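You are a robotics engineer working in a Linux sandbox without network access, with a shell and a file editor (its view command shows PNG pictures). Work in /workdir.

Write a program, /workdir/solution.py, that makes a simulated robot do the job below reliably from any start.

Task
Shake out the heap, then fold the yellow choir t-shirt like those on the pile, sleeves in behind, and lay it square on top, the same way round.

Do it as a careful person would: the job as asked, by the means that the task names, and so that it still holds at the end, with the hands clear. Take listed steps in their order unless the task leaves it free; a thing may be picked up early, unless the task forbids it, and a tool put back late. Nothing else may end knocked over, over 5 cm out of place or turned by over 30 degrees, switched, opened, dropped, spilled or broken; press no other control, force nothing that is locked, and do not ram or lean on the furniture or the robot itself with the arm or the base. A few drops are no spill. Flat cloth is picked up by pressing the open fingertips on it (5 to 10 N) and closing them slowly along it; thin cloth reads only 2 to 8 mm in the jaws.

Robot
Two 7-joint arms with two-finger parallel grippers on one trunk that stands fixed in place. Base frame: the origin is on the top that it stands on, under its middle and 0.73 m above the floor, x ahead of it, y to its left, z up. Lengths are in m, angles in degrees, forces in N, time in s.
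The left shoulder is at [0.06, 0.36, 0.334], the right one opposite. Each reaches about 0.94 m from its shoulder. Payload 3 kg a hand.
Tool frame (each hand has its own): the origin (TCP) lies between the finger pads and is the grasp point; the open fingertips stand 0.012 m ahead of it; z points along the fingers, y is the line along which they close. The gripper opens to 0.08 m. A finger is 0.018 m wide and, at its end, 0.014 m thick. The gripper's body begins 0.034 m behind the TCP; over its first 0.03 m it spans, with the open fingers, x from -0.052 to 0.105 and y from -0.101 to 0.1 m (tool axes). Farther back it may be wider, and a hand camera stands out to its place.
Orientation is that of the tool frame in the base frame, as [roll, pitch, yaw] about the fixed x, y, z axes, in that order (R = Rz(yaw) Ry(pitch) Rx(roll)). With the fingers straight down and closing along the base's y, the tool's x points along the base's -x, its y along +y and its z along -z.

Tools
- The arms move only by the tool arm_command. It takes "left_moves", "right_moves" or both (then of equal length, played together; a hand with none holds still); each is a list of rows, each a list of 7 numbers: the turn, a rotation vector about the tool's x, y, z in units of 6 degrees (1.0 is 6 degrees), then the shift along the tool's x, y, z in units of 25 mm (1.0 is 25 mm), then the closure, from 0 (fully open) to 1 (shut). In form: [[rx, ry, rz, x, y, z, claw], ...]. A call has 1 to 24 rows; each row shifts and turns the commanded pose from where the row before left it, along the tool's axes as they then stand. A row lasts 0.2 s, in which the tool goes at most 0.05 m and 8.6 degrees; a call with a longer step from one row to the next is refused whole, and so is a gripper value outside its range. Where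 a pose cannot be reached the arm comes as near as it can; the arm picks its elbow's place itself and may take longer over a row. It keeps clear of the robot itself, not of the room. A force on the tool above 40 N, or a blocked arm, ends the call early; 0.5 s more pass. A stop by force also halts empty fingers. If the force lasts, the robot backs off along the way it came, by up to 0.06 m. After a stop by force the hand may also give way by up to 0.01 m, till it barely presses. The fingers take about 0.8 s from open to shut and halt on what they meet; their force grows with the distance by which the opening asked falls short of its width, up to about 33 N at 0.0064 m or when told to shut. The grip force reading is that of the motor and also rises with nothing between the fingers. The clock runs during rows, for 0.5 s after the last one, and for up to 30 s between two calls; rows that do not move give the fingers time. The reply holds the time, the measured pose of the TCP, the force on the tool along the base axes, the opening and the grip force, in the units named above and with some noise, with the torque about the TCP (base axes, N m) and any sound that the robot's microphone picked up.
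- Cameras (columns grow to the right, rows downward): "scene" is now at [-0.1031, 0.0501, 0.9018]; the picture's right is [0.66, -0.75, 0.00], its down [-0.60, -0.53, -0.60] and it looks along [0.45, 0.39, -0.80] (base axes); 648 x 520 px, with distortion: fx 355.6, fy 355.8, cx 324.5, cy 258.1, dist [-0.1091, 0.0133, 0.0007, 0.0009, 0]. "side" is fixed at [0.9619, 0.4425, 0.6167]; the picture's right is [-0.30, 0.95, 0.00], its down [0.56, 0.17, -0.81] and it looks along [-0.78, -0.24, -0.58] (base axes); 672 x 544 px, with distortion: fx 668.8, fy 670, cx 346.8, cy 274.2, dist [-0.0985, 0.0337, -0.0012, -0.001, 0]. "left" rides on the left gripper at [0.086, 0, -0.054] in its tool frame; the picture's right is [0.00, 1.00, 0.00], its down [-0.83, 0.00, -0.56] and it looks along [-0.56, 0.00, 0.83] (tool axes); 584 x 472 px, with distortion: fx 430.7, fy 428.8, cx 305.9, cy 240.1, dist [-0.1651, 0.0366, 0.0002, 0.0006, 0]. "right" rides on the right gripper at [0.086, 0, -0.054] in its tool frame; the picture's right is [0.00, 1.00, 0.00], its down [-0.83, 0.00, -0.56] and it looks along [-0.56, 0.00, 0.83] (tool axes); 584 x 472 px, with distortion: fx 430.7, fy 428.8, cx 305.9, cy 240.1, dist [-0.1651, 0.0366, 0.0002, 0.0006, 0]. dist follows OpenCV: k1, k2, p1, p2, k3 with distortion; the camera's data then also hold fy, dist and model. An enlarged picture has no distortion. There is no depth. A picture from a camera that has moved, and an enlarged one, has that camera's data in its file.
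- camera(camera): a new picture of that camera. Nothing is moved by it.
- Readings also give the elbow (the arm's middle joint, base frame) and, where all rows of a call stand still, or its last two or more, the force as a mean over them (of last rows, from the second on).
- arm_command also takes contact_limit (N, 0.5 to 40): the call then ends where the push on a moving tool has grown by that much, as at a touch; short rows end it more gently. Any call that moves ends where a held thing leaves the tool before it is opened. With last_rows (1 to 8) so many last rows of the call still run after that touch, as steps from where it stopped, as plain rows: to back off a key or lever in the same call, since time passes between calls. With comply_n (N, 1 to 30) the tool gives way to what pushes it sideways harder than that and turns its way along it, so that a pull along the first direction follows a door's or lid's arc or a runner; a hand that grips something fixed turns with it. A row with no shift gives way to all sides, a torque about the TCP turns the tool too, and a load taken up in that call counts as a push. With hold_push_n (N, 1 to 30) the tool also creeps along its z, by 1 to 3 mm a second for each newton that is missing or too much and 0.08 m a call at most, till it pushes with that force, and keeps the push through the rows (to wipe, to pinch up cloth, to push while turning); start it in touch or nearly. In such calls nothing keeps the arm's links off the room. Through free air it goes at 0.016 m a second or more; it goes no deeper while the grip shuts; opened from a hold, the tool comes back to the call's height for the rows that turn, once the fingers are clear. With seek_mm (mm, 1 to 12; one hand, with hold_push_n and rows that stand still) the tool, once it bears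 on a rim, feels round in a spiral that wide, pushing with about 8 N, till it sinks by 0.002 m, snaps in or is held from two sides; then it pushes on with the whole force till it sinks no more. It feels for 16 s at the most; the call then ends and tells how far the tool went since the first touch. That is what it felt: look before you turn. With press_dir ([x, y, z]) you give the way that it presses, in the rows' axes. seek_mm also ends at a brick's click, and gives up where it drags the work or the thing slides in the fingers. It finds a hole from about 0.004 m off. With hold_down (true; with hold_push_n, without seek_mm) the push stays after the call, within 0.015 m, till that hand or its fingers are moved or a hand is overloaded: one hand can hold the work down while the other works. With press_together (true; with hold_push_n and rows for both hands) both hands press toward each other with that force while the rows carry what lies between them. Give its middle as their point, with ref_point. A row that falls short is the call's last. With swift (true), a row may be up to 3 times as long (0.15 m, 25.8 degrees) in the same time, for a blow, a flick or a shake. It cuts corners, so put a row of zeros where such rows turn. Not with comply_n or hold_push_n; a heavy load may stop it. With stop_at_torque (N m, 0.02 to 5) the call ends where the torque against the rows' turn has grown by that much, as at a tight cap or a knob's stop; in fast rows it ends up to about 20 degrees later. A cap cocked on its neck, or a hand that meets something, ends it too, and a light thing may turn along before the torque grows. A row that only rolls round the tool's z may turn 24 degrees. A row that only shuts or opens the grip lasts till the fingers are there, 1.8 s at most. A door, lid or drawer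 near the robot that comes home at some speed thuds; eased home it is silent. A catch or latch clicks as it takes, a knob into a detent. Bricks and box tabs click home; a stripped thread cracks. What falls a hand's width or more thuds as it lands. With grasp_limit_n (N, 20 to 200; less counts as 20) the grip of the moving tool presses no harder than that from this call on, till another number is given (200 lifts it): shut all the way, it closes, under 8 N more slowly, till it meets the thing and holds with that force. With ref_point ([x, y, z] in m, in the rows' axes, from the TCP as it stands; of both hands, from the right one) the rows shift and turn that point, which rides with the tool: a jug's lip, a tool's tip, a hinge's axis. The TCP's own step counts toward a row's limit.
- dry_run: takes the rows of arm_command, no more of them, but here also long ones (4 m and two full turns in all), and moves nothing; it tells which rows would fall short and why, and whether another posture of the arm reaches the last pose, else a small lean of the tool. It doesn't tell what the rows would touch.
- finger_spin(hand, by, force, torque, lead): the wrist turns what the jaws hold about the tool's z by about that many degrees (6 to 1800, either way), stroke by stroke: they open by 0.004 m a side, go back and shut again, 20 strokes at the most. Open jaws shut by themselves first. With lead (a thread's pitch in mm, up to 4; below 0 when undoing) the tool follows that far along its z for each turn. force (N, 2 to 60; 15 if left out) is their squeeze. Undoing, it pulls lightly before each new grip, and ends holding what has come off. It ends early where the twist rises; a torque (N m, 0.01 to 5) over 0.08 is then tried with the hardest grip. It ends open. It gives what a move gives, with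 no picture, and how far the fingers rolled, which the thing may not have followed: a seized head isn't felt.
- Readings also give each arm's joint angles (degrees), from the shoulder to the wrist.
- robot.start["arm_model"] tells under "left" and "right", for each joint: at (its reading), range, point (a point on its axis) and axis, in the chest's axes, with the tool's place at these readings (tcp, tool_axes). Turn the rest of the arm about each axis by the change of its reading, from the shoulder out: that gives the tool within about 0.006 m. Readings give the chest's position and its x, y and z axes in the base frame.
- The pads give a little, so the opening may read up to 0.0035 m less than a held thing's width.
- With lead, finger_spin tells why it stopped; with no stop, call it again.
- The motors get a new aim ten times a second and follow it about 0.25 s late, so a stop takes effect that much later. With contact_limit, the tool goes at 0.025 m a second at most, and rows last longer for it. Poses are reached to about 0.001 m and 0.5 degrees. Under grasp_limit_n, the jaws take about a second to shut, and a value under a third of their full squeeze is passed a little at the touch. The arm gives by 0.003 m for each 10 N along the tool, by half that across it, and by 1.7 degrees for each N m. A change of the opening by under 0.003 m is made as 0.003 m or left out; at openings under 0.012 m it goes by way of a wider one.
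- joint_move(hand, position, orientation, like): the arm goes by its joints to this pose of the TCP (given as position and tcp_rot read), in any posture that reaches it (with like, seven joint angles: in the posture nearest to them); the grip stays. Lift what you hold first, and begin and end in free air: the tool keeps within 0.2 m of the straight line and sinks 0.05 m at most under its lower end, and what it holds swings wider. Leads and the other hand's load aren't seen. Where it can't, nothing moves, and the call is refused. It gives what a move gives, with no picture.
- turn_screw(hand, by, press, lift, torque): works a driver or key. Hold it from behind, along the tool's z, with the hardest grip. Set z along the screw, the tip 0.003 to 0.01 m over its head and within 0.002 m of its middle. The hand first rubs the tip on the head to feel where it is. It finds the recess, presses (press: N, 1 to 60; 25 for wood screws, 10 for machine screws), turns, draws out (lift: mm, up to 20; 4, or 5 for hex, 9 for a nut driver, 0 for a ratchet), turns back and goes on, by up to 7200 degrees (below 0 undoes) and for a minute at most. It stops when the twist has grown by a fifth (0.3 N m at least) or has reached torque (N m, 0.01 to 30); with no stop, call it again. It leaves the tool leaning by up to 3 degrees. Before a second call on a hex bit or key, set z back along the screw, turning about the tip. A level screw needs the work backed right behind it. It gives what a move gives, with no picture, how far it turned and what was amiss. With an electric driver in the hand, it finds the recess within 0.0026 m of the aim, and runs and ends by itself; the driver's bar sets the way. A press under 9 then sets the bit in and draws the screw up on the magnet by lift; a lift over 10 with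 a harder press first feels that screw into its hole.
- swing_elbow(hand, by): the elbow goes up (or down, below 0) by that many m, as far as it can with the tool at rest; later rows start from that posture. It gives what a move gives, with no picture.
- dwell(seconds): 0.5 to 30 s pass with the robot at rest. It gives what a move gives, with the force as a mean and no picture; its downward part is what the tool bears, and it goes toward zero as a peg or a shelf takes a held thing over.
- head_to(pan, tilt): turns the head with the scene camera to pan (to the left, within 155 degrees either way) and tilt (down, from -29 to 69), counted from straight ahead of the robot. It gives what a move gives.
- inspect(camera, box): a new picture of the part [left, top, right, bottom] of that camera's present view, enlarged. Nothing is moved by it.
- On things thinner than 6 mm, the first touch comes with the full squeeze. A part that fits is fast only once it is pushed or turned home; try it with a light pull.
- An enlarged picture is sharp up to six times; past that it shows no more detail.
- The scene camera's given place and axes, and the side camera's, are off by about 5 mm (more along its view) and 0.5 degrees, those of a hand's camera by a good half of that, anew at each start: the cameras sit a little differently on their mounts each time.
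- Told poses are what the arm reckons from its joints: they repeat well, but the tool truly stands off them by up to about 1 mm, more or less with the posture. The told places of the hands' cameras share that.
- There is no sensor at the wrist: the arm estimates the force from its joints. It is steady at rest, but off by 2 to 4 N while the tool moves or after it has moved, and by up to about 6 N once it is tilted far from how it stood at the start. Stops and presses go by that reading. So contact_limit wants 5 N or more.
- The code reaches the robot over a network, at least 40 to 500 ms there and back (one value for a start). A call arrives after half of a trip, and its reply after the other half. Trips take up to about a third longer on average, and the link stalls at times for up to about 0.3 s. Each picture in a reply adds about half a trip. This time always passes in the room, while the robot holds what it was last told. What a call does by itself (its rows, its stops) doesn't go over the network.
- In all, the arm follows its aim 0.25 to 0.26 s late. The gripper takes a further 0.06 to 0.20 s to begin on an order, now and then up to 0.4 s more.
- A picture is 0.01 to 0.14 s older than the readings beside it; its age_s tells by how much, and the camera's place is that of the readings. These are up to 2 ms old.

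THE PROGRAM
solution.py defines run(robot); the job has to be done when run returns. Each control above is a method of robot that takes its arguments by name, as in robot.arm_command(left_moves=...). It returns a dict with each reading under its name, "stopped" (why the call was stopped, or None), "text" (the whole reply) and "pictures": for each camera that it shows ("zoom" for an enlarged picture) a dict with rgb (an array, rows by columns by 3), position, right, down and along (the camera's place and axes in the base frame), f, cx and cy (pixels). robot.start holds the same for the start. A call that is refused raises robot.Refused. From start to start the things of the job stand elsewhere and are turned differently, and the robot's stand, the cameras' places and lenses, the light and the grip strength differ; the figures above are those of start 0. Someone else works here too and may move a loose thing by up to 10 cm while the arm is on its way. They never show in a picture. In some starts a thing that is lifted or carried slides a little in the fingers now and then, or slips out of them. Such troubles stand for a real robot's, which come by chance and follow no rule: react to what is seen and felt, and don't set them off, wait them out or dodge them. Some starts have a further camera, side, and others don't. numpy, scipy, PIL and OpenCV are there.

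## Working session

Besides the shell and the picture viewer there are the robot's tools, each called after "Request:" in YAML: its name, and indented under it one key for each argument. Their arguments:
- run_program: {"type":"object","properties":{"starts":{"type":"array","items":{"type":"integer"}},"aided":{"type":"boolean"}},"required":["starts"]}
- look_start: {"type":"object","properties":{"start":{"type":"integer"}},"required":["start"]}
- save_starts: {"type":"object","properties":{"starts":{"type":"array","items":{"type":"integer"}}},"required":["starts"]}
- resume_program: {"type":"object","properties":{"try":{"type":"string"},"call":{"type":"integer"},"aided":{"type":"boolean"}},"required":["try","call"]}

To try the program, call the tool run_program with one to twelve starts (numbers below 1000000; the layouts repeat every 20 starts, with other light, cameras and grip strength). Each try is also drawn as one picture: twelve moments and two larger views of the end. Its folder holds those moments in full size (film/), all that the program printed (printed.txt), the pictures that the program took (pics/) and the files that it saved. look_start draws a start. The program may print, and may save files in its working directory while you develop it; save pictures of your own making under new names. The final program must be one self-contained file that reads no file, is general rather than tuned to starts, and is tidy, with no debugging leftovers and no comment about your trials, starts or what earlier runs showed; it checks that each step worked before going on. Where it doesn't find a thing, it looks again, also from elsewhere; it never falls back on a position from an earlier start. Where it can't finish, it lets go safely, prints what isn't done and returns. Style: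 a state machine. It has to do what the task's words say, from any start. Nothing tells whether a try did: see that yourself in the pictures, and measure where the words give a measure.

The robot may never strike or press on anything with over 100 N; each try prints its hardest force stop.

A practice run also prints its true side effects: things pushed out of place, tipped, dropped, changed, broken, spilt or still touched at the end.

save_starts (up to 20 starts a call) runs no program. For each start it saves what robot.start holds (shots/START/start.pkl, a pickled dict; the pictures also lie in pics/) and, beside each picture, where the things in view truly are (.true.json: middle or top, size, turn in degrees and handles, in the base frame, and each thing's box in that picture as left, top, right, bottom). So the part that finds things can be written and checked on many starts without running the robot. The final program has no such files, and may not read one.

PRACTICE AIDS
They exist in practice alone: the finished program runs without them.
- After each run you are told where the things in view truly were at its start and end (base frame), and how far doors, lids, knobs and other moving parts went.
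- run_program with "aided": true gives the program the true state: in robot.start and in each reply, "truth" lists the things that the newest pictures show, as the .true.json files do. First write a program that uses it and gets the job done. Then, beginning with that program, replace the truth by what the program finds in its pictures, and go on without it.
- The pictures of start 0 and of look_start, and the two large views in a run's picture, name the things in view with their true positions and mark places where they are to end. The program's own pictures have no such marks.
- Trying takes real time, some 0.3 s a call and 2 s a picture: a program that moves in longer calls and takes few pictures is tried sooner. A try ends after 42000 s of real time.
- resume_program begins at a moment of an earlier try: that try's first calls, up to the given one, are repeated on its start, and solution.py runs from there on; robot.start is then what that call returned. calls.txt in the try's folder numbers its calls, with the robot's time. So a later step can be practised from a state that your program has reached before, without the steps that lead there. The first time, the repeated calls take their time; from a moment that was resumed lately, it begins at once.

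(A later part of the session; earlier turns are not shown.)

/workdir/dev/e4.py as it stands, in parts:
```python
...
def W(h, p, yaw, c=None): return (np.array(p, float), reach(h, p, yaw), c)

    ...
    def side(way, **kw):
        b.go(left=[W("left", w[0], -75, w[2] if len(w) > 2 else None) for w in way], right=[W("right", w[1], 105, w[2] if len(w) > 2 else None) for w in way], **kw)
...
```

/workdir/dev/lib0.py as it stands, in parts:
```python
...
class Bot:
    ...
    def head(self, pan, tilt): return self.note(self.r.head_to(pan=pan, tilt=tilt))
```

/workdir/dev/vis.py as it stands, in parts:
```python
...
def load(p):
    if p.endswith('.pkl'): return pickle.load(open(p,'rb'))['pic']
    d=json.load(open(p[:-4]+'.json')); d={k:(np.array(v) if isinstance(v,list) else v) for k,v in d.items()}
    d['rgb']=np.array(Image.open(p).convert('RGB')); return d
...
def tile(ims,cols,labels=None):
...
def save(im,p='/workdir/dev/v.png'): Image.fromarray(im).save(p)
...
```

```bash
cd /workdir/dev; cat > cloth.py <<'E'
import numpy as np, cv2
from jit import *
from scipy.spatial import Delaunay
from matplotlib_free import inside
L=0.42
HALF=np.array([(0.051,0.0),(0.135,0.045),(0.247,0.11),(0.203,0.194),(0.160,0.178),(0.156,L)])
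def seg(a,b,h):
    n=max(1,int(round(np.linalg.norm(np.subtract(b,a))/h))); return [tuple(np.round(np.array(a)+(np.array(b)-a)*k/n,6)) for k in range(n)]
def neck(depth,h):
    n=6 if depth<0.03 else 8
    t=np.linspace(0,np.pi,n+1)[:-1]
    return [(round(-0.051*np.cos(a),6),round(depth*np.sin(a),6)) for a in t] if depth>0.03 else [(round(u,6),round(depth*(1-(u/0.051)**2),6)) for u in np.linspace(-0.051,0.051,n+1)[:-1]]
def build(h=0.02):
    UV=[];side=[];T=[];TS=[];key={}
    M=HALF*[-1,1]; ring=[*HALF,*M[::-1]]
    opened={2,5,8}
    for sd in (0,1):
        B=[];S=[]
        for k in range(len(ring)-1):
            p=seg(ring[k],ring[k+1],h); B+=p; S+=[True]+[k not in opened]*(len(p)-1)
        p=neck(0.058 if sd==0 else 0.016,h); B+=p; S+=[True]+[False]*(len(p)-1)
        B=np.array(B); rng=np.random.default_rng(sd)
        g=np.array([((a+0.5*(b%2)+0.25*sd)*h,(b+0.45*sd)*h*0.866) for a in range(-20,20) for b in range(40)]); g+=rng.normal(size=g.shape)*h*0.07
        g=g[inside(B,g)>0.62*h]; P=np.vstack([B,g]); ids=[]
        for k,p in enumerate(P):
            sh=k<len(B) and S[k]; kk=tuple(np.round(p,5))
            if sh and kk in key: ids.append(key[kk]); continue
            if sh: key[kk]=len(UV)
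            ids.append(len(UV)); UV.append(p); side.append(2 if sh else sd)
        t=Delaunay(P).simplices; t=t[inside(B,P[t].mean(1))>1e-4]
        e1,e2=P[t[:,1]]-P[t[:,0]],P[t[:,2]]-P[t[:,0]]; a=e1[:,0]*e2[:,1]-e1[:,1]*e2[:,0]
        t=np.where(((a>0)==(sd==1))[:,None],t,t[:,::-1]); t=np.array(ids)[t]; T+=list(t); TS+=[sd]*len(t)
    return np.array(UV),np.array(side),np.array(T,np.int32),np.array(TS)
NG=32768; CELL=0.025; MC=10
@jit
def detect(X:vp,V:vp,T:ip,UV:vp,n:i,nt:i,head:ip,nxt:ip,CI:ip,CF:vp,mem:ip,old:ip,cap:i,h:f,tau:f):
    for k in range(n):
        p=X[k]*(1/CELL)
        c=(ifloor(p.x)&31)|(ifloor(p.y)&31)<<5|(ifloor(p.z)&31)<<10
        nxt[k]=head[c]
        head[c]=k
        for j in range(MC):
            old[k*MC+j]=mem[k*MC+j]
        mem[k*MC]=0
    m=0
    for t in range(nt):
        a=T[t*3]
        b=T[t*3+1]
        c=T[t*3+2]
        A=X[a]
        e1=X[b]-A
        e2=X[c]-A
        lo=min(A,X[b],X[c])-0.009
        hi=max(A,X[b],X[c])+0.009
        N=cross(e1,e2)
        nn=1/(dot(N,N)+1e-16)
        g1=cross(e2,N)*nn
        g2=cross(N,e1)*nn
        N=N*sqrt(nn)
        l=lo*(1/CELL)
        u=hi*(1/CELL)
        for ix in range(ifloor(l.x),ifloor(u.x)+1):
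            for iy in range(ifloor(l.y),ifloor(u.y)+1):
                for iz in range(ifloor(l.z),ifloor(u.z)+1):
                    q=head[(ix&31)|(iy&31)<<5|(iz&31)<<10]
                    while q>=0:
                        k=q
                        q=nxt[q]
                        if anyneg(min(X[k]-lo,hi-X[k])) or k==a or k==b or k==c: continue
                        r=X[k]-A
                        b1=dot(r,g1)
                        b2=dot(r,g2)
                        b0=1-b1-b2
                        if min(b0,b1,b2)<-0.09: continue
                        d=dot(r,N)
                        vn=dot(V[k]-V[a]*b0-V[b]*b1-V[c]*b2,N)
                        if abs(d)>h+0.0012+abs(vn)*tau*1.3: continue
                        s=1
                        if d<0: s=-1
                        for j in range(old[k*MC]):
                            o=old[k*MC+1+j]
                            so=(o&1)*2-1
                            o=o>>1
                            if o==t:
                                if abs(d)<h*1.3: s=so
                                break
                            if abs(d)<h*0.6:
                                hit=0
                                for z in range(3):
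                                    w=T[o*3+z]
                                    if w==a or w==b or w==c: hit+=1
                                if hit==2: s=so
                        if m<cap:
                            duv=UV[k]-UV[a]*b0-UV[b]*b1-UV[c]*b2
                            hh=h*min(1.0,0.3+sqrt(dot(duv,duv))*25)
                            CI[m*4]=k
                            CI[m*4+1]=a
                            CI[m*4+2]=b
                            CI[m*4+3]=c
                            CF[m*2]=N*s
                            CF[m*2+1]=vec(b0,b1,b2,hh)
                            m+=1
                            j=mem[k*MC]
                            if j<MC-1:
                                mem[k*MC+1+j]=t*2+((s+1)>>1)
                                mem[k*MC]=j+1
    for k in range(n):
        p=X[k]*(1/CELL)
        head[(ifloor(p.x)&31)|(ifloor(p.y)&31)<<5|(ifloor(p.z)&31)<<10]=-1
    return m
@jit
def advance(X:vp,V:vp,P:vp,W:fp,D:vp,Nn:vp,T:ip,E:ip,EL:fp,B:ip,BC:vp,CI:ip,CF:vp,OB:vp,OI:ip,n:i,nt:i,ne:i,nb:i,m:i,no:i,steps:i,dt:f,mu:f,drag:f,damp:f,visc:f,soft:f):
    tau=dt*steps
    for k in range(n): Nn[k]=0.0
    for t in range(nt):
        a=T[t*3]
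        b=T[t*3+1]
        c=T[t*3+2]
        N=cross(X[b]-X[a],X[c]-X[a])
        if t*2>nt: N=-N
        Nn[a]+=N
        Nn[b]+=N
        Nn[c]+=N
    for e in range(ne):
        a=E[e*2]
        b=E[e*2+1]
        d=X[b]-X[a]
        r=V[b]-V[a]
        r=(d*(dot(r,d)/(dot(d,d)+1e-10)*0.15)+r*(visc*tau))
        V[a]+=r
        V[b]-=r
    q=0
    for k in range(n):
        N=Nn[k]*rsqrt(dot(Nn[k],Nn[k])+1e-18)
        vn=dot(V[k],N)
        V[k]=V[k]*(1-damp*tau)-N*(vn*min(0.5,drag*abs(vn)*tau))
        for o in range(no):
            r=X[k]-OB[o*6]
            l=abs(vec(dot(r,OB[o*6+1]),dot(r,OB[o*6+2]),dot(r,OB[o*6+3])))-OB[o*6+4]
            if max(l.x,l.y,l.z)<OB[o*6+4].w+0.012:
                OI[q*2]=k
                OI[q*2+1]=o*6
                q+=1
    for s in range(steps):
        if (s&3)==0:
            for e in range(nb):
                a=B[e*4]
                b=B[e*4+1]
                c=B[e*4+2]
                g=B[e*4+3]
                w=BC[e]
                r=((X[b]-X[a])*w.y+(X[c]-X[a])*w.z+(X[g]-X[a])*w.w+(((V[b]-V[a])*w.y+(V[c]-V[a])*w.z+(V[g]-V[a])*w.w)*0.004))*(dt*4)
                V[a]-=r*w.x
                V[b]-=r*w.y
                V[c]-=r*w.z
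                V[g]-=r*w.w
        for k in range(n):
            P[k]=X[k]
            if W[k]>0.5: X[k]+=(V[k]+vec(0,0,-9.81)*dt)*dt
            else: X[k]+=D[k]*dt
        for e in range(ne):
            a=E[e*2]
            b=E[e*2+1]
            d=X[b]-X[a]
            r=1-EL[e]/sqrt(dot(d,d)+1e-12)
            r=d*(max(r,r*soft)/(W[a]+W[b]+0.001))
            X[a]+=r*W[a]
            X[b]-=r*W[b]
        for e in range(m):
            k=CI[e*4]
            a=CI[e*4+1]
            b=CI[e*4+2]
            c=CI[e*4+3]
            w=CF[e*2+1]
            r=X[k]-X[a]*w.x-X[b]*w.y-X[c]*w.z
            N=CF[e*2]
            pen=w.w-dot(r,N)
            if pen>0:
                pen=min(pen,0.0002)
                r=r-(P[k]-P[a]*w.x-P[b]*w.y-P[c]*w.z)
                pen=min(pen,max(0.0,0.05*dt-dot(r,N)))
                r=r-N*dot(r,N)
                r=N*pen-r*min(1.0,mu*pen*rsqrt(dot(r,r)+1e-20))
                r=r/(W[k]+W[a]*w.x*w.x+W[b]*w.y*w.y+W[c]*w.z*w.z+0.15)
                X[k]+=r*W[k]
                X[a]-=r*(W[a]*w.x)
                X[b]-=r*(W[b]*w.y)
                X[c]-=r*(W[c]*w.z)
        for e in range(q):
            k=OI[e*2]
            o=OI[e*2+1]
            if W[k]<0.5: continue
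            r=X[k]-OB[o]
            l=vec(dot(r,OB[o+1]),dot(r,OB[o+2]),dot(r,OB[o+3]))
            d=l-min(max(l,-OB[o+4]),OB[o+4])
            dd=sqrt(dot(d,d))
            pen=OB[o+4].w-dd
            if pen>0 and dd>1e-6:
                N=(OB[o+1]*d.x+OB[o+2]*d.y+OB[o+3]*d.z)/dd
                pen=min(pen,0.001)
                r=X[k]-P[k]-OB[o+5]*dt
                pen=min(pen,max(0.0,0.1*dt-dot(r,N)))
                r=r-N*dot(r,N)
                X[k]+=N*pen-r*min(1.0,OB[o].w*pen*rsqrt(dot(r,r)+1e-20))
        for k in range(n): V[k]=(X[k]-P[k])*(1/dt)
def box(c,half,R=np.eye(3),rad=0.005,mu=0.5,vel=(0,0,0)):
    o=np.zeros((6,4),'f'); o[0]=[*c,mu]; o[1:4,:3]=R.T; o[4]=[*np.maximum(np.array(half)-rad,0),rad+0.001]; o[5,:3]=vel; return o
class Cloth:
    def __init__(s,h=0.02,bend=0.02,mu=0.5,thick=0.003,drag=2.0,damp=0.3,visc=2.0,soft=0.3,dt=0.0005):
        s.UV,s.side,s.T,s.TS=build(h); s.n=n=len(s.UV); s.mu,s.thick,s.drag,s.damp,s.visc,s.soft,s.dt=mu,thick,drag,damp,visc,soft,dt
        ed={}
        for t,(a,b,c) in enumerate(s.T):
            for p,q,r in((a,b,c),(b,c,a),(c,a,b)): ed.setdefault((min(p,q),max(p,q)),[]).append((r,s.TS[t]))
        E=np.array(list(ed)); rng=np.random.default_rng(0); s.E=np.ascontiguousarray(E[rng.permutation(len(E))],np.int32)
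        s.EL=np.linalg.norm(s.UV[s.E[:,0]]-s.UV[s.E[:,1]],axis=1).astype('f')
        cr=lambda a,b:abs(a[0]*b[1]-a[1]*b[0]); cot=lambda a,b:a@b/cr(a,b)
        U=s.UV; area=sum(cr(U[b]-U[a],U[c]-U[a]) for a,b,c in s.T)/2; B=[];BC=[]
        for (a,b),v in ed.items():
            for sd in (0,1):
                w=[r for r,z in v if z==sd]
                if len(w)==2:
                    c,d=w; e0,e1,e2,e3,e4=U[b]-U[a],U[c]-U[a],U[d]-U[a],U[c]-U[b],U[d]-U[b]
                    c1,c2,c3,c4=cot(e0,e1),cot(e0,e2),cot(-e0,e3),cot(-e0,e4)
                    k=1/((cr(e0,e1)+cr(e0,e2))/2)*9.81*bend**3/(area/n)
                    B.append((a,b,c,d)); BC.append(np.array([c3+c4,c1+c2,-c1-c3,-c2-c4])*np.sqrt(k))
        o=rng.permutation(len(B)); s.B=np.ascontiguousarray(np.array(B,np.int32)[o]); s.BC=np.ascontiguousarray(np.array(BC,'f')[o])
        z=lambda *a:np.zeros(a,'f'); s.X,s.V,s.P,s.D,s.Nn,s.UV4=[z(n,4) for _ in range(6)]; s.W=np.ones(n,'f'); s.UV4[:,:2]=s.UV
        s.head=-np.ones(NG,np.int32); s.nxt=np.zeros(n,np.int32); s.cap=20000; s.CI=np.zeros(s.cap*4,np.int32); s.CF=z(s.cap*2,4)
        s.mem=np.zeros(n*MC,np.int32); s.old=s.mem.copy(); s.OI=np.zeros(n*40,np.int32); s.m=0
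        near=lambda p,sd=None:int(np.argmin(np.linalg.norm(U-p,axis=1)+(0 if sd is None else (s.side!=sd))))
        s.keys=[near([-0.156,L]),near([0.156,L]),near([0.247,0.11]),near([-0.247,0.11]),near([0,0.016],1)]
    def flat(s,origin,ang,up=True,z=0.006):
        a=np.array([np.cos(np.radians(ang)),np.sin(np.radians(ang))]); r=np.array([-a[1],a[0]])*(1 if up else -1)
        s.X[:,:2]=origin+s.UV[:,:1]*r+s.UV[:,1:]*a; s.X[:,2]=z+np.array([0.002,-0.002,0])[s.side]*(1 if up else -1); s.V[:]=0; s.mem[:]=0
    def run(s,n8,OB):
        OB=np.ascontiguousarray(np.concatenate(OB),'f')
        for _ in range(n8):
            s.m=detect(s.X,s.V,s.T,s.UV4,s.n,len(s.T),s.head,s.nxt,s.CI,s.CF,s.mem,s.old,s.cap,s.thick,8*s.dt)
            advance(s.X,s.V,s.P,s.W,s.D,s.Nn,s.T,s.E,s.EL,s.B,s.BC,s.CI,s.CF,OB,s.OI,s.n,len(s.T),len(s.E),len(s.B),s.m,len(OB)//6,8,s.dt,s.mu,s.drag,s.damp,s.visc,s.soft)
            s.X[:,3]=0; s.V[:,3]=0
@jit
def raster(P:vp,T:ip,nt:i,w:i,h:i,Z:fp,ID:ip,Bc:vp):
    for t in range(nt):
        A=P[T[t*3]]
        B=P[T[t*3+1]]
        C=P[T[t*3+2]]
        lo=min(A,B,C)
        hi=max(A,B,C)
        if lo.z<=0: continue
        e=B-A
        g=C-A
        det=e.x*g.y-e.y*g.x
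        if abs(det)<1e-9: continue
        det=1/det
        for y in range(max(0,ifloor(lo.y)+1),min(h,ifloor(hi.y)+1)):
            py=y-A.y
            for x in range(max(0,ifloor(lo.x)+1),min(w,ifloor(hi.x)+1)):
                px=x-A.x
                b1=(px*g.y-py*g.x)*det
                b2=(e.x*py-e.y*px)*det
                b0=1-b1-b2
                if min(b0,b1,b2)<-1e-5: continue
                z=A.z*b0+B.z*b1+C.z*b2
                k=y*w+x
                if z>Z[k]:
                    Z[k]=z
                    ID[k]=t
                    Bc[k]=vec(b0*A.z/z,b1*B.z/z,b2*C.z/z,det)
def rast(uv,invz,T,w,h):
    P=np.zeros((len(uv),4),'f'); P[:,:2]=uv; P[:,2]=invz
    Z=np.zeros((h,w),'f'); ID=-np.ones((h,w),np.int32); Bc=np.zeros((h,w,4),'f'); raster(P,T,len(T),w,h,Z,ID,Bc); return Z,ID,Bc
E
cat > matplotlib_free.py <<'E'
import numpy as np, cv2
def inside(B,P):
    c=(np.asarray(B)*1000).astype('f')
    return np.array([cv2.pointPolygonTest(c,(float(p[0]*1000),float(p[1]*1000)),True) for p in P])/1000
E
cat > /tmp/tc.py <<'E'
import sys,time; sys.path.insert(0,'/workdir/dev')
from cloth import *
from vis import *
c=Cloth(); print(c.n,len(c.T),len(c.E),(c.TS==0).sum())
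c.flat([0.3,0.0],-90)
OB=[box([0.15,0.16,-0.05],[0.395,0.72,0.05],rad=0.01,mu=0.7)]
OB=[box([0.15,0.16,-0.05],[0.6,0.72,0.05],rad=0.01,mu=0.7)]
def view(side=False):
    X=c.X; s=600
    uv=np.stack([(0.12-X[:,1])*s,(0.6-X[:,2 if side else 0])*s],1)
    Z,ID,Bc=rast(uv,1+(-X[:,0]+1 if side else X[:,2]),c.T,360,370)
    N=np.cross(X[c.T[:,1],:3]-X[c.T[:,0],:3],X[c.T[:,2],:3]-X[c.T[:,0],:3]); N/=np.linalg.norm(N,axis=1)[:,None]
    sh=0.25+0.75*abs(N@(np.array([0.8,0.3,0.5]) if side else np.array([0.3,0.4,0.86])))
    col=np.where(c.TS[:,None]==0,[230,200,60],[120,200,230])*sh[:,None]
    im=col[ID]*(ID>=0)[...,None]; im[Bc[...,3]>0]*=[1,0.4,0.4]
    return im.astype(np.uint8)
ims=[]
t=time.time(); c.run(125,OB); print(time.time()-t,c.m,abs(c.V).max()); ims.append(view())
k=np.linalg.norm(c.UV-c.UV[c.keys[0]],axis=1)<0.025; c.W[k]=0
t=time.time()
for v,T in (([0.05,0.08,0.3],1.8),([0,0,0],2),([0,0,-0.25],2.0),([0,0,0],0.5)):
    c.D[k,:3]=v; c.run(int(T*250),OB); ims+=[view(True),view()]; print(time.time()-t,c.m,abs(c.V).max(),(np.linalg.norm(c.X[c.E[:,0]]-c.X[c.E[:,1]],axis=1)/c.EL).max(),c.X[:,2].min())
c.W[:]=1; c.run(250,OB); ims.append(view()); print(abs(c.V).max(),c.X[:,2].max())
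k=np.linalg.norm(c.UV-c.UV[c.keys[1]],axis=1)<0.025; c.W[k]=0
for v,T in (([0.0,0.0,0.3],1.8),([0,0,0],2)):
    c.D[k,:3]=v; c.run(int(T*250),OB); ims+=[view(True)]
save(tile(ims,4))
E
python /tmp/tc.py
```

```text
802 1542 2346 746
0.22404789924621582 1228 0.005289679
0.7729940414428711 697 0.43320653 1.0763389 0.05655817
1.5340137481689453 839 0.09989738 1.0638285 0.05335994
2.408407688140869 655 0.3547519 1.0568671 0.0009999964
2.674614429473877 674 0.10216235 1.0574402 0.0009999966
0.08334219 0.109438546
```

View /workdir/dev/v.png

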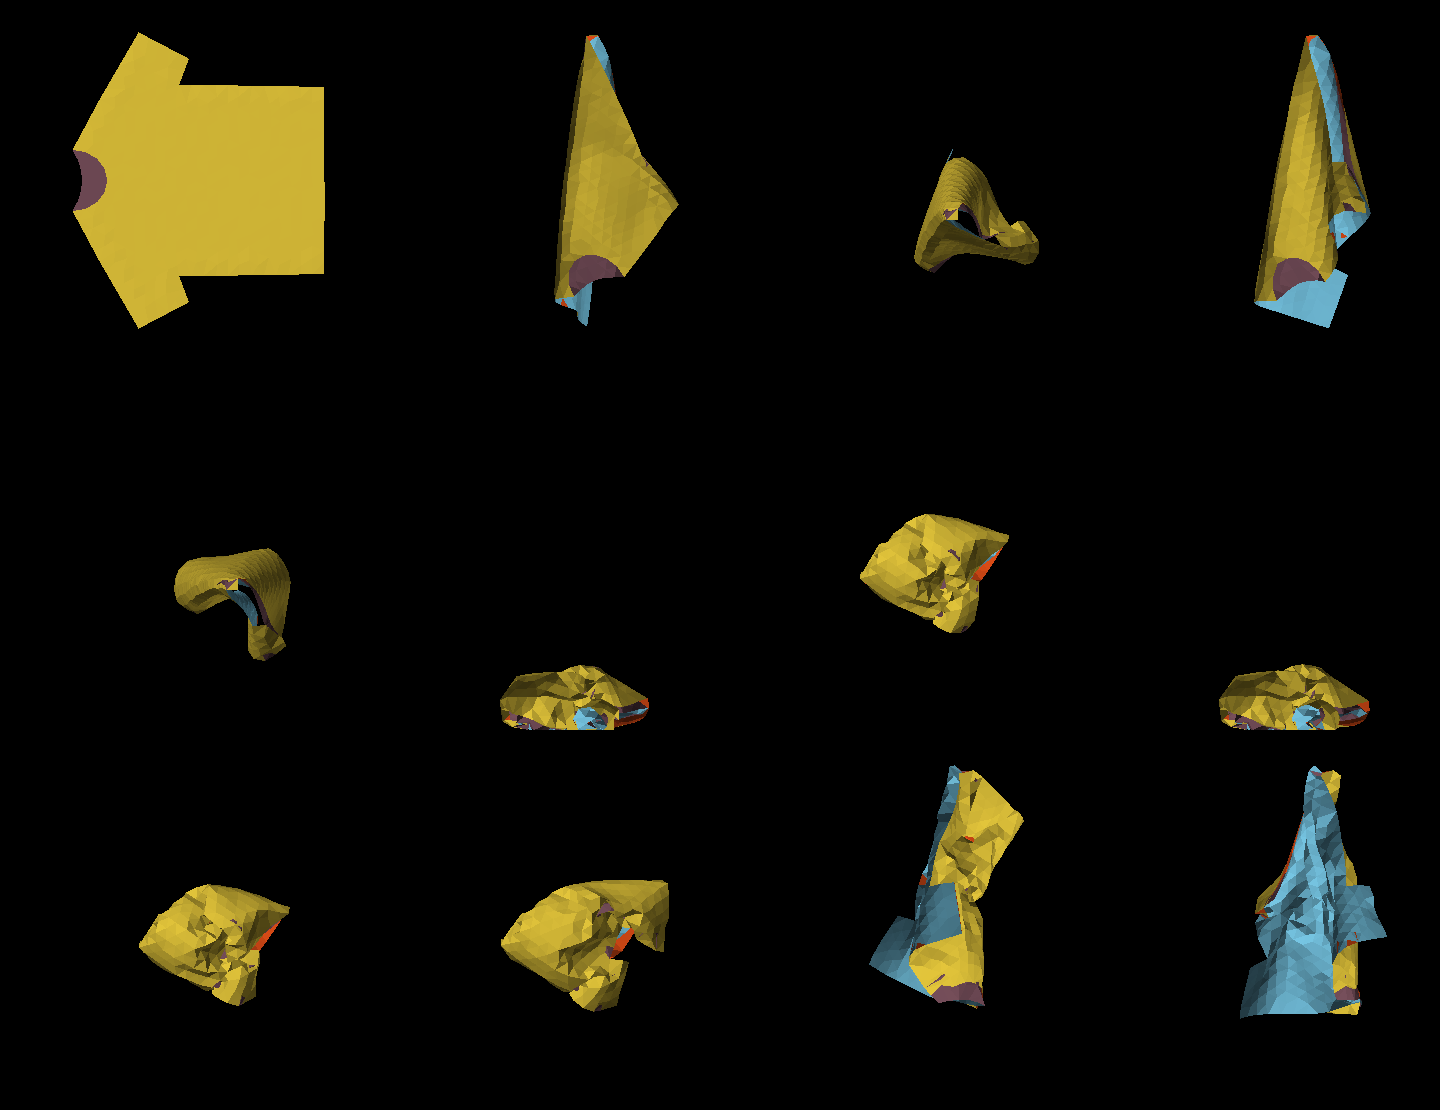

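```bash
cd /workdir/dev; python - <<'E'
import re
s=open('cloth.py').read()
s=s.replace("""                            hh=h*min(1.0,0.3+sqrt(dot(duv,duv))*25)
""","""                            far=sqrt(duv.x*duv.x+duv.y*duv.y)
                            hh=h*min(1.0,0.45+far*15)
                            if far<0.012 and abs(UV[k].z+UV[a].z+UV[b].z+UV[c].z)<abs(UV[a].z+UV[b].z+UV[c].z): s=INSIDE
""").replace("NG=32768;","INSIDE=1; NG=32768;").replace("s.UV4[:,:2]=s.UV","s.UV4[:,:2]=s.UV; s.UV4[:,2]=np.array([1,-1,0])[s.side]").replace("soft=0.3","soft=0.015")
open('cloth.py','w').write(s)
from cloth import *
c=Cloth(); c.flat([0,0],0); X=c.X[:,:3]; N=np.cross(X[c.T[:,1]]-X[c.T[:,0]],X[c.T[:,2]]-X[c.T[:,0]]); print(N[c.TS==0,2].mean(),N[c.TS==1,2].mean())
E
python /tmp/tc.py; python - <<'E'
import pickle
S=pickle.load(open('/workdir/shots/0/start.pkl','rb')); print(S.keys()); print(S['arm_model']['left']); print({k:v for k,v in S['pictures']['scene'].items() if k!='rgb'})
D=pickle.load(open('/workdir/runs/005_start0/f1z.pkl','rb')); print({k:v for k,v in D['pic'].items() if k!='rgb'},D['pic']['rgb'].shape)
D=pickle.load(open('/workdir/runs/005_start0/h0.pkl','rb')); print({k:v for k,v in D['pic'].items() if k!='rgb'},D['pic']['rgb'].shape); print(D['read'])
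E
```

```text
0.0003676571 -0.00035328197
802 1542 2346 746
0.26010823249816895 1223 0.007159542
0.9562592506408691 840 0.354588 1.0440649 0.042378876
1.7360830307006836 1198 0.21362303 1.0458003 0.04629817
3.012139081954956 1824 0.32507625 1.0101594 0.0009999964
3.3508191108703613 1849 0.10198354 1.0113552 0.0009999964
0.2375841 0.058476765
dict_keys(['stopped', 'text', 'time_s', 'left_position', 'left_tcp_rot', 'left_contact_force', 'left_ft_torque', 'left_finger_gap', 'left_grasp_force', 'left_joint angles', 'left_elbow', 'right_position', 'right_tcp_rot', 'right_contact_force', 'right_ft_torque', 'right_finger_gap', 'right_grasp_force', 'right_joint angles', 'right_elbow', 'chest position', 'chest axes', 'head pan, tilt', 'pictures', 'arm_model'])
{'at': [-13.63, -48.41, -9.0, 159.58, -7.23, 68.72, -17.07], 'range': [[-164.0, 164.0], [-99.0, 99.0], [-164.0, 164.0], [6.0, 174.0], [-164.0, 164.0], [-33.0, 179.0], [-209.0, 119.0]], 'point': [[0.06, 0.36, 0.0], [0.06, 0.36, 0.0], [-0.1697, 0.3043, 0.2098], [-0.1202, 0.3296, 0.2707], [0.2473, 0.4527, 0.2071], [0.2473, 0.4527, 0.2071], [0.3313, 0.4784, 0.0999]], 'axis': [[0.0, 0.0, -1.0], [-0.2357, 0.9718, 0.0], [0.7268, 0.1763, -0.6638], [-0.3337, 0.9354, -0.117], [-0.8906, -0.2722, 0.3643], [-0.2922, 0.9564, 0.0002], [0.0014, 0.0002, 1.0]], 'slides': [False, False, False, False, False, False, False], 'tcp': [0.3312, 0.4784, -0.0001], 'tool_axes': [[-1.0, 0.0015, 0.0014], [0.0015, 1.0, -0.0002], [-0.0014, -0.0002, -1.0]]}
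{'position': array([-0.1031,  0.0501,  0.9018]), 'right': array([ 0.6619, -0.7496,  0.    ]), 'down': array([-0.6021, -0.5316, -0.5956]), 'along': array([ 0.4465,  0.3942, -0.8033]), 'f': 355.6, 'cx': 324.5, 'cy': 258.1, 'fy': 355.8, 'dist': array([-0.1091,  0.0133,  0.0007,  0.0009,  0.    ]), 'model': 'radial', 'age_s': 0.103}
{'position': array([-0.0868,  0.    ,  0.8986]), 'right': array([ 4.e-04, -1.e+00,  0.e+00]), 'down': array([-8.283e-01, -3.000e-04, -5.603e-01]), 'along': array([ 5.603e-01,  2.000e-04, -8.283e-01]), 'f': 1002.4, 'cx': 128.5, 'cy': 52.4, 'age_s': 0.098} (520, 648, 3)
{'position': array([-0.0868,  0.    ,  0.8986]), 'right': array([ 4.e-04, -1.e+00,  0.e+00]), 'down': array([-8.283e-01, -3.000e-04, -5.603e-01]), 'along': array([ 5.603e-01,  2.000e-04, -8.283e-01]), 'f': 355.6, 'cx': 324.5, 'cy': 258.1, 'fy': 355.8, 'dist': array([-0.1091,  0.0133,  0.0007,  0.0009,  0.    ]), 'model': 'radial', 'age_s': 0.098} (520, 648, 3)
{'stopped': None, 'text': "time_s: 18.8\nleft_position: [0.3988, -0.1971, 0.6604]\nleft_tcp_rot: [165.0, 23.6, 86.6]\nleft_contact_force: [2.8, 0.5, -0.2]\nleft_ft_torque: [-0.01, 0.28, -0.23]\nleft_finger_gap: 0.0038\nleft_grasp_force: 32.9\nleft_joint angles: [38.2, 7.8, 23.2, 69.9, -3.5, 75.1, -29.8]\nleft_elbow: [0.1329, 0.2619, 0.6371]\nright_position: [0.4701, -0.4201, 0.2499]\nright_tcp_rot: [179.8, 0.1, -134.8]\nright_contact_force: [0.2, -0.3, 0.9]\nright_ft_torque: [0.15, -0.07, -0.02]\nright_finger_gap: 0.0551\nright_grasp_force: 0.1\nright_joint angles: [11.7, -17.3, -20.4, 149.5, -7.8, 47.1, -47.7]\nright_elbow: [0.046, -0.3919, 0.6589]\nleft joints allow a turn about the tool's z of: [180.0, -150.0]\nchest position: [0.0, 0.0, 0.334]\nchest axes: [[1.0, 0.0, 0.0], [0.0, 1.0, 0.0], [0.0, 0.0, 1.0]]\nhead pan, tilt: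 [0.0, 55.9]", 'time_s': 18.8, 'left_position': [0.3988, -0.1971, 0.6604], 'left_tcp_rot': [165.0, 23.6, 86.6], 'left_contact_force': [2.8, 0.5, -0.2], 'left_ft_torque': [-0.01, 0.28, -0.23], 'left_finger_gap': 0.0038, 'left_grasp_force': 32.9, 'left_joint angles': [38.2, 7.8, 23.2, 69.9, -3.5, 75.1, -29.8], 'left_elbow': [0.1329, 0.2619, 0.6371], 'right_position': [0.4701, -0.4201, 0.2499], 'right_tcp_rot': [179.8, 0.1, -134.8], 'right_contact_force': [0.2, -0.3, 0.9], 'right_ft_torque': [0.15, -0.07, -0.02], 'right_finger_gap': 0.0551, 'right_grasp_force': 0.1, 'right_joint angles': [11.7, -17.3, -20.4, 149.5, -7.8, 47.1, -47.7], 'right_elbow': [0.046, -0.3919, 0.6589], "left joints allow a turn about the tool's z of": [180.0, -150.0], 'chest position': [0.0, 0.0, 0.334], 'chest axes': [[1.0, 0.0, 0.0], [0.0, 1.0, 0.0], [0.0, 0.0, 1.0]], 'head pan, tilt': [0.0, 55.9], 'truth': [{'name': 'yellow choir t-shirt', 'centre': [0.398, -0.18, 0.413], 'corners': [[0.347, -0.228, 0.31], [0.414, -0.243, 0.339], [0.498, -0.18, 0.424], [0.344, -0.114, 0.259]], 'top_z': 0.676, 'own_corners': [[0.445, -0.186, 0.184], [0.408, -0.231, 0.345], [0.4, -0.219, 0.658], [0.416, -0.152, 0.229]], 'lies_open': 0.11, 'neck': [0.477, -0.19, 0.472]}]}
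```

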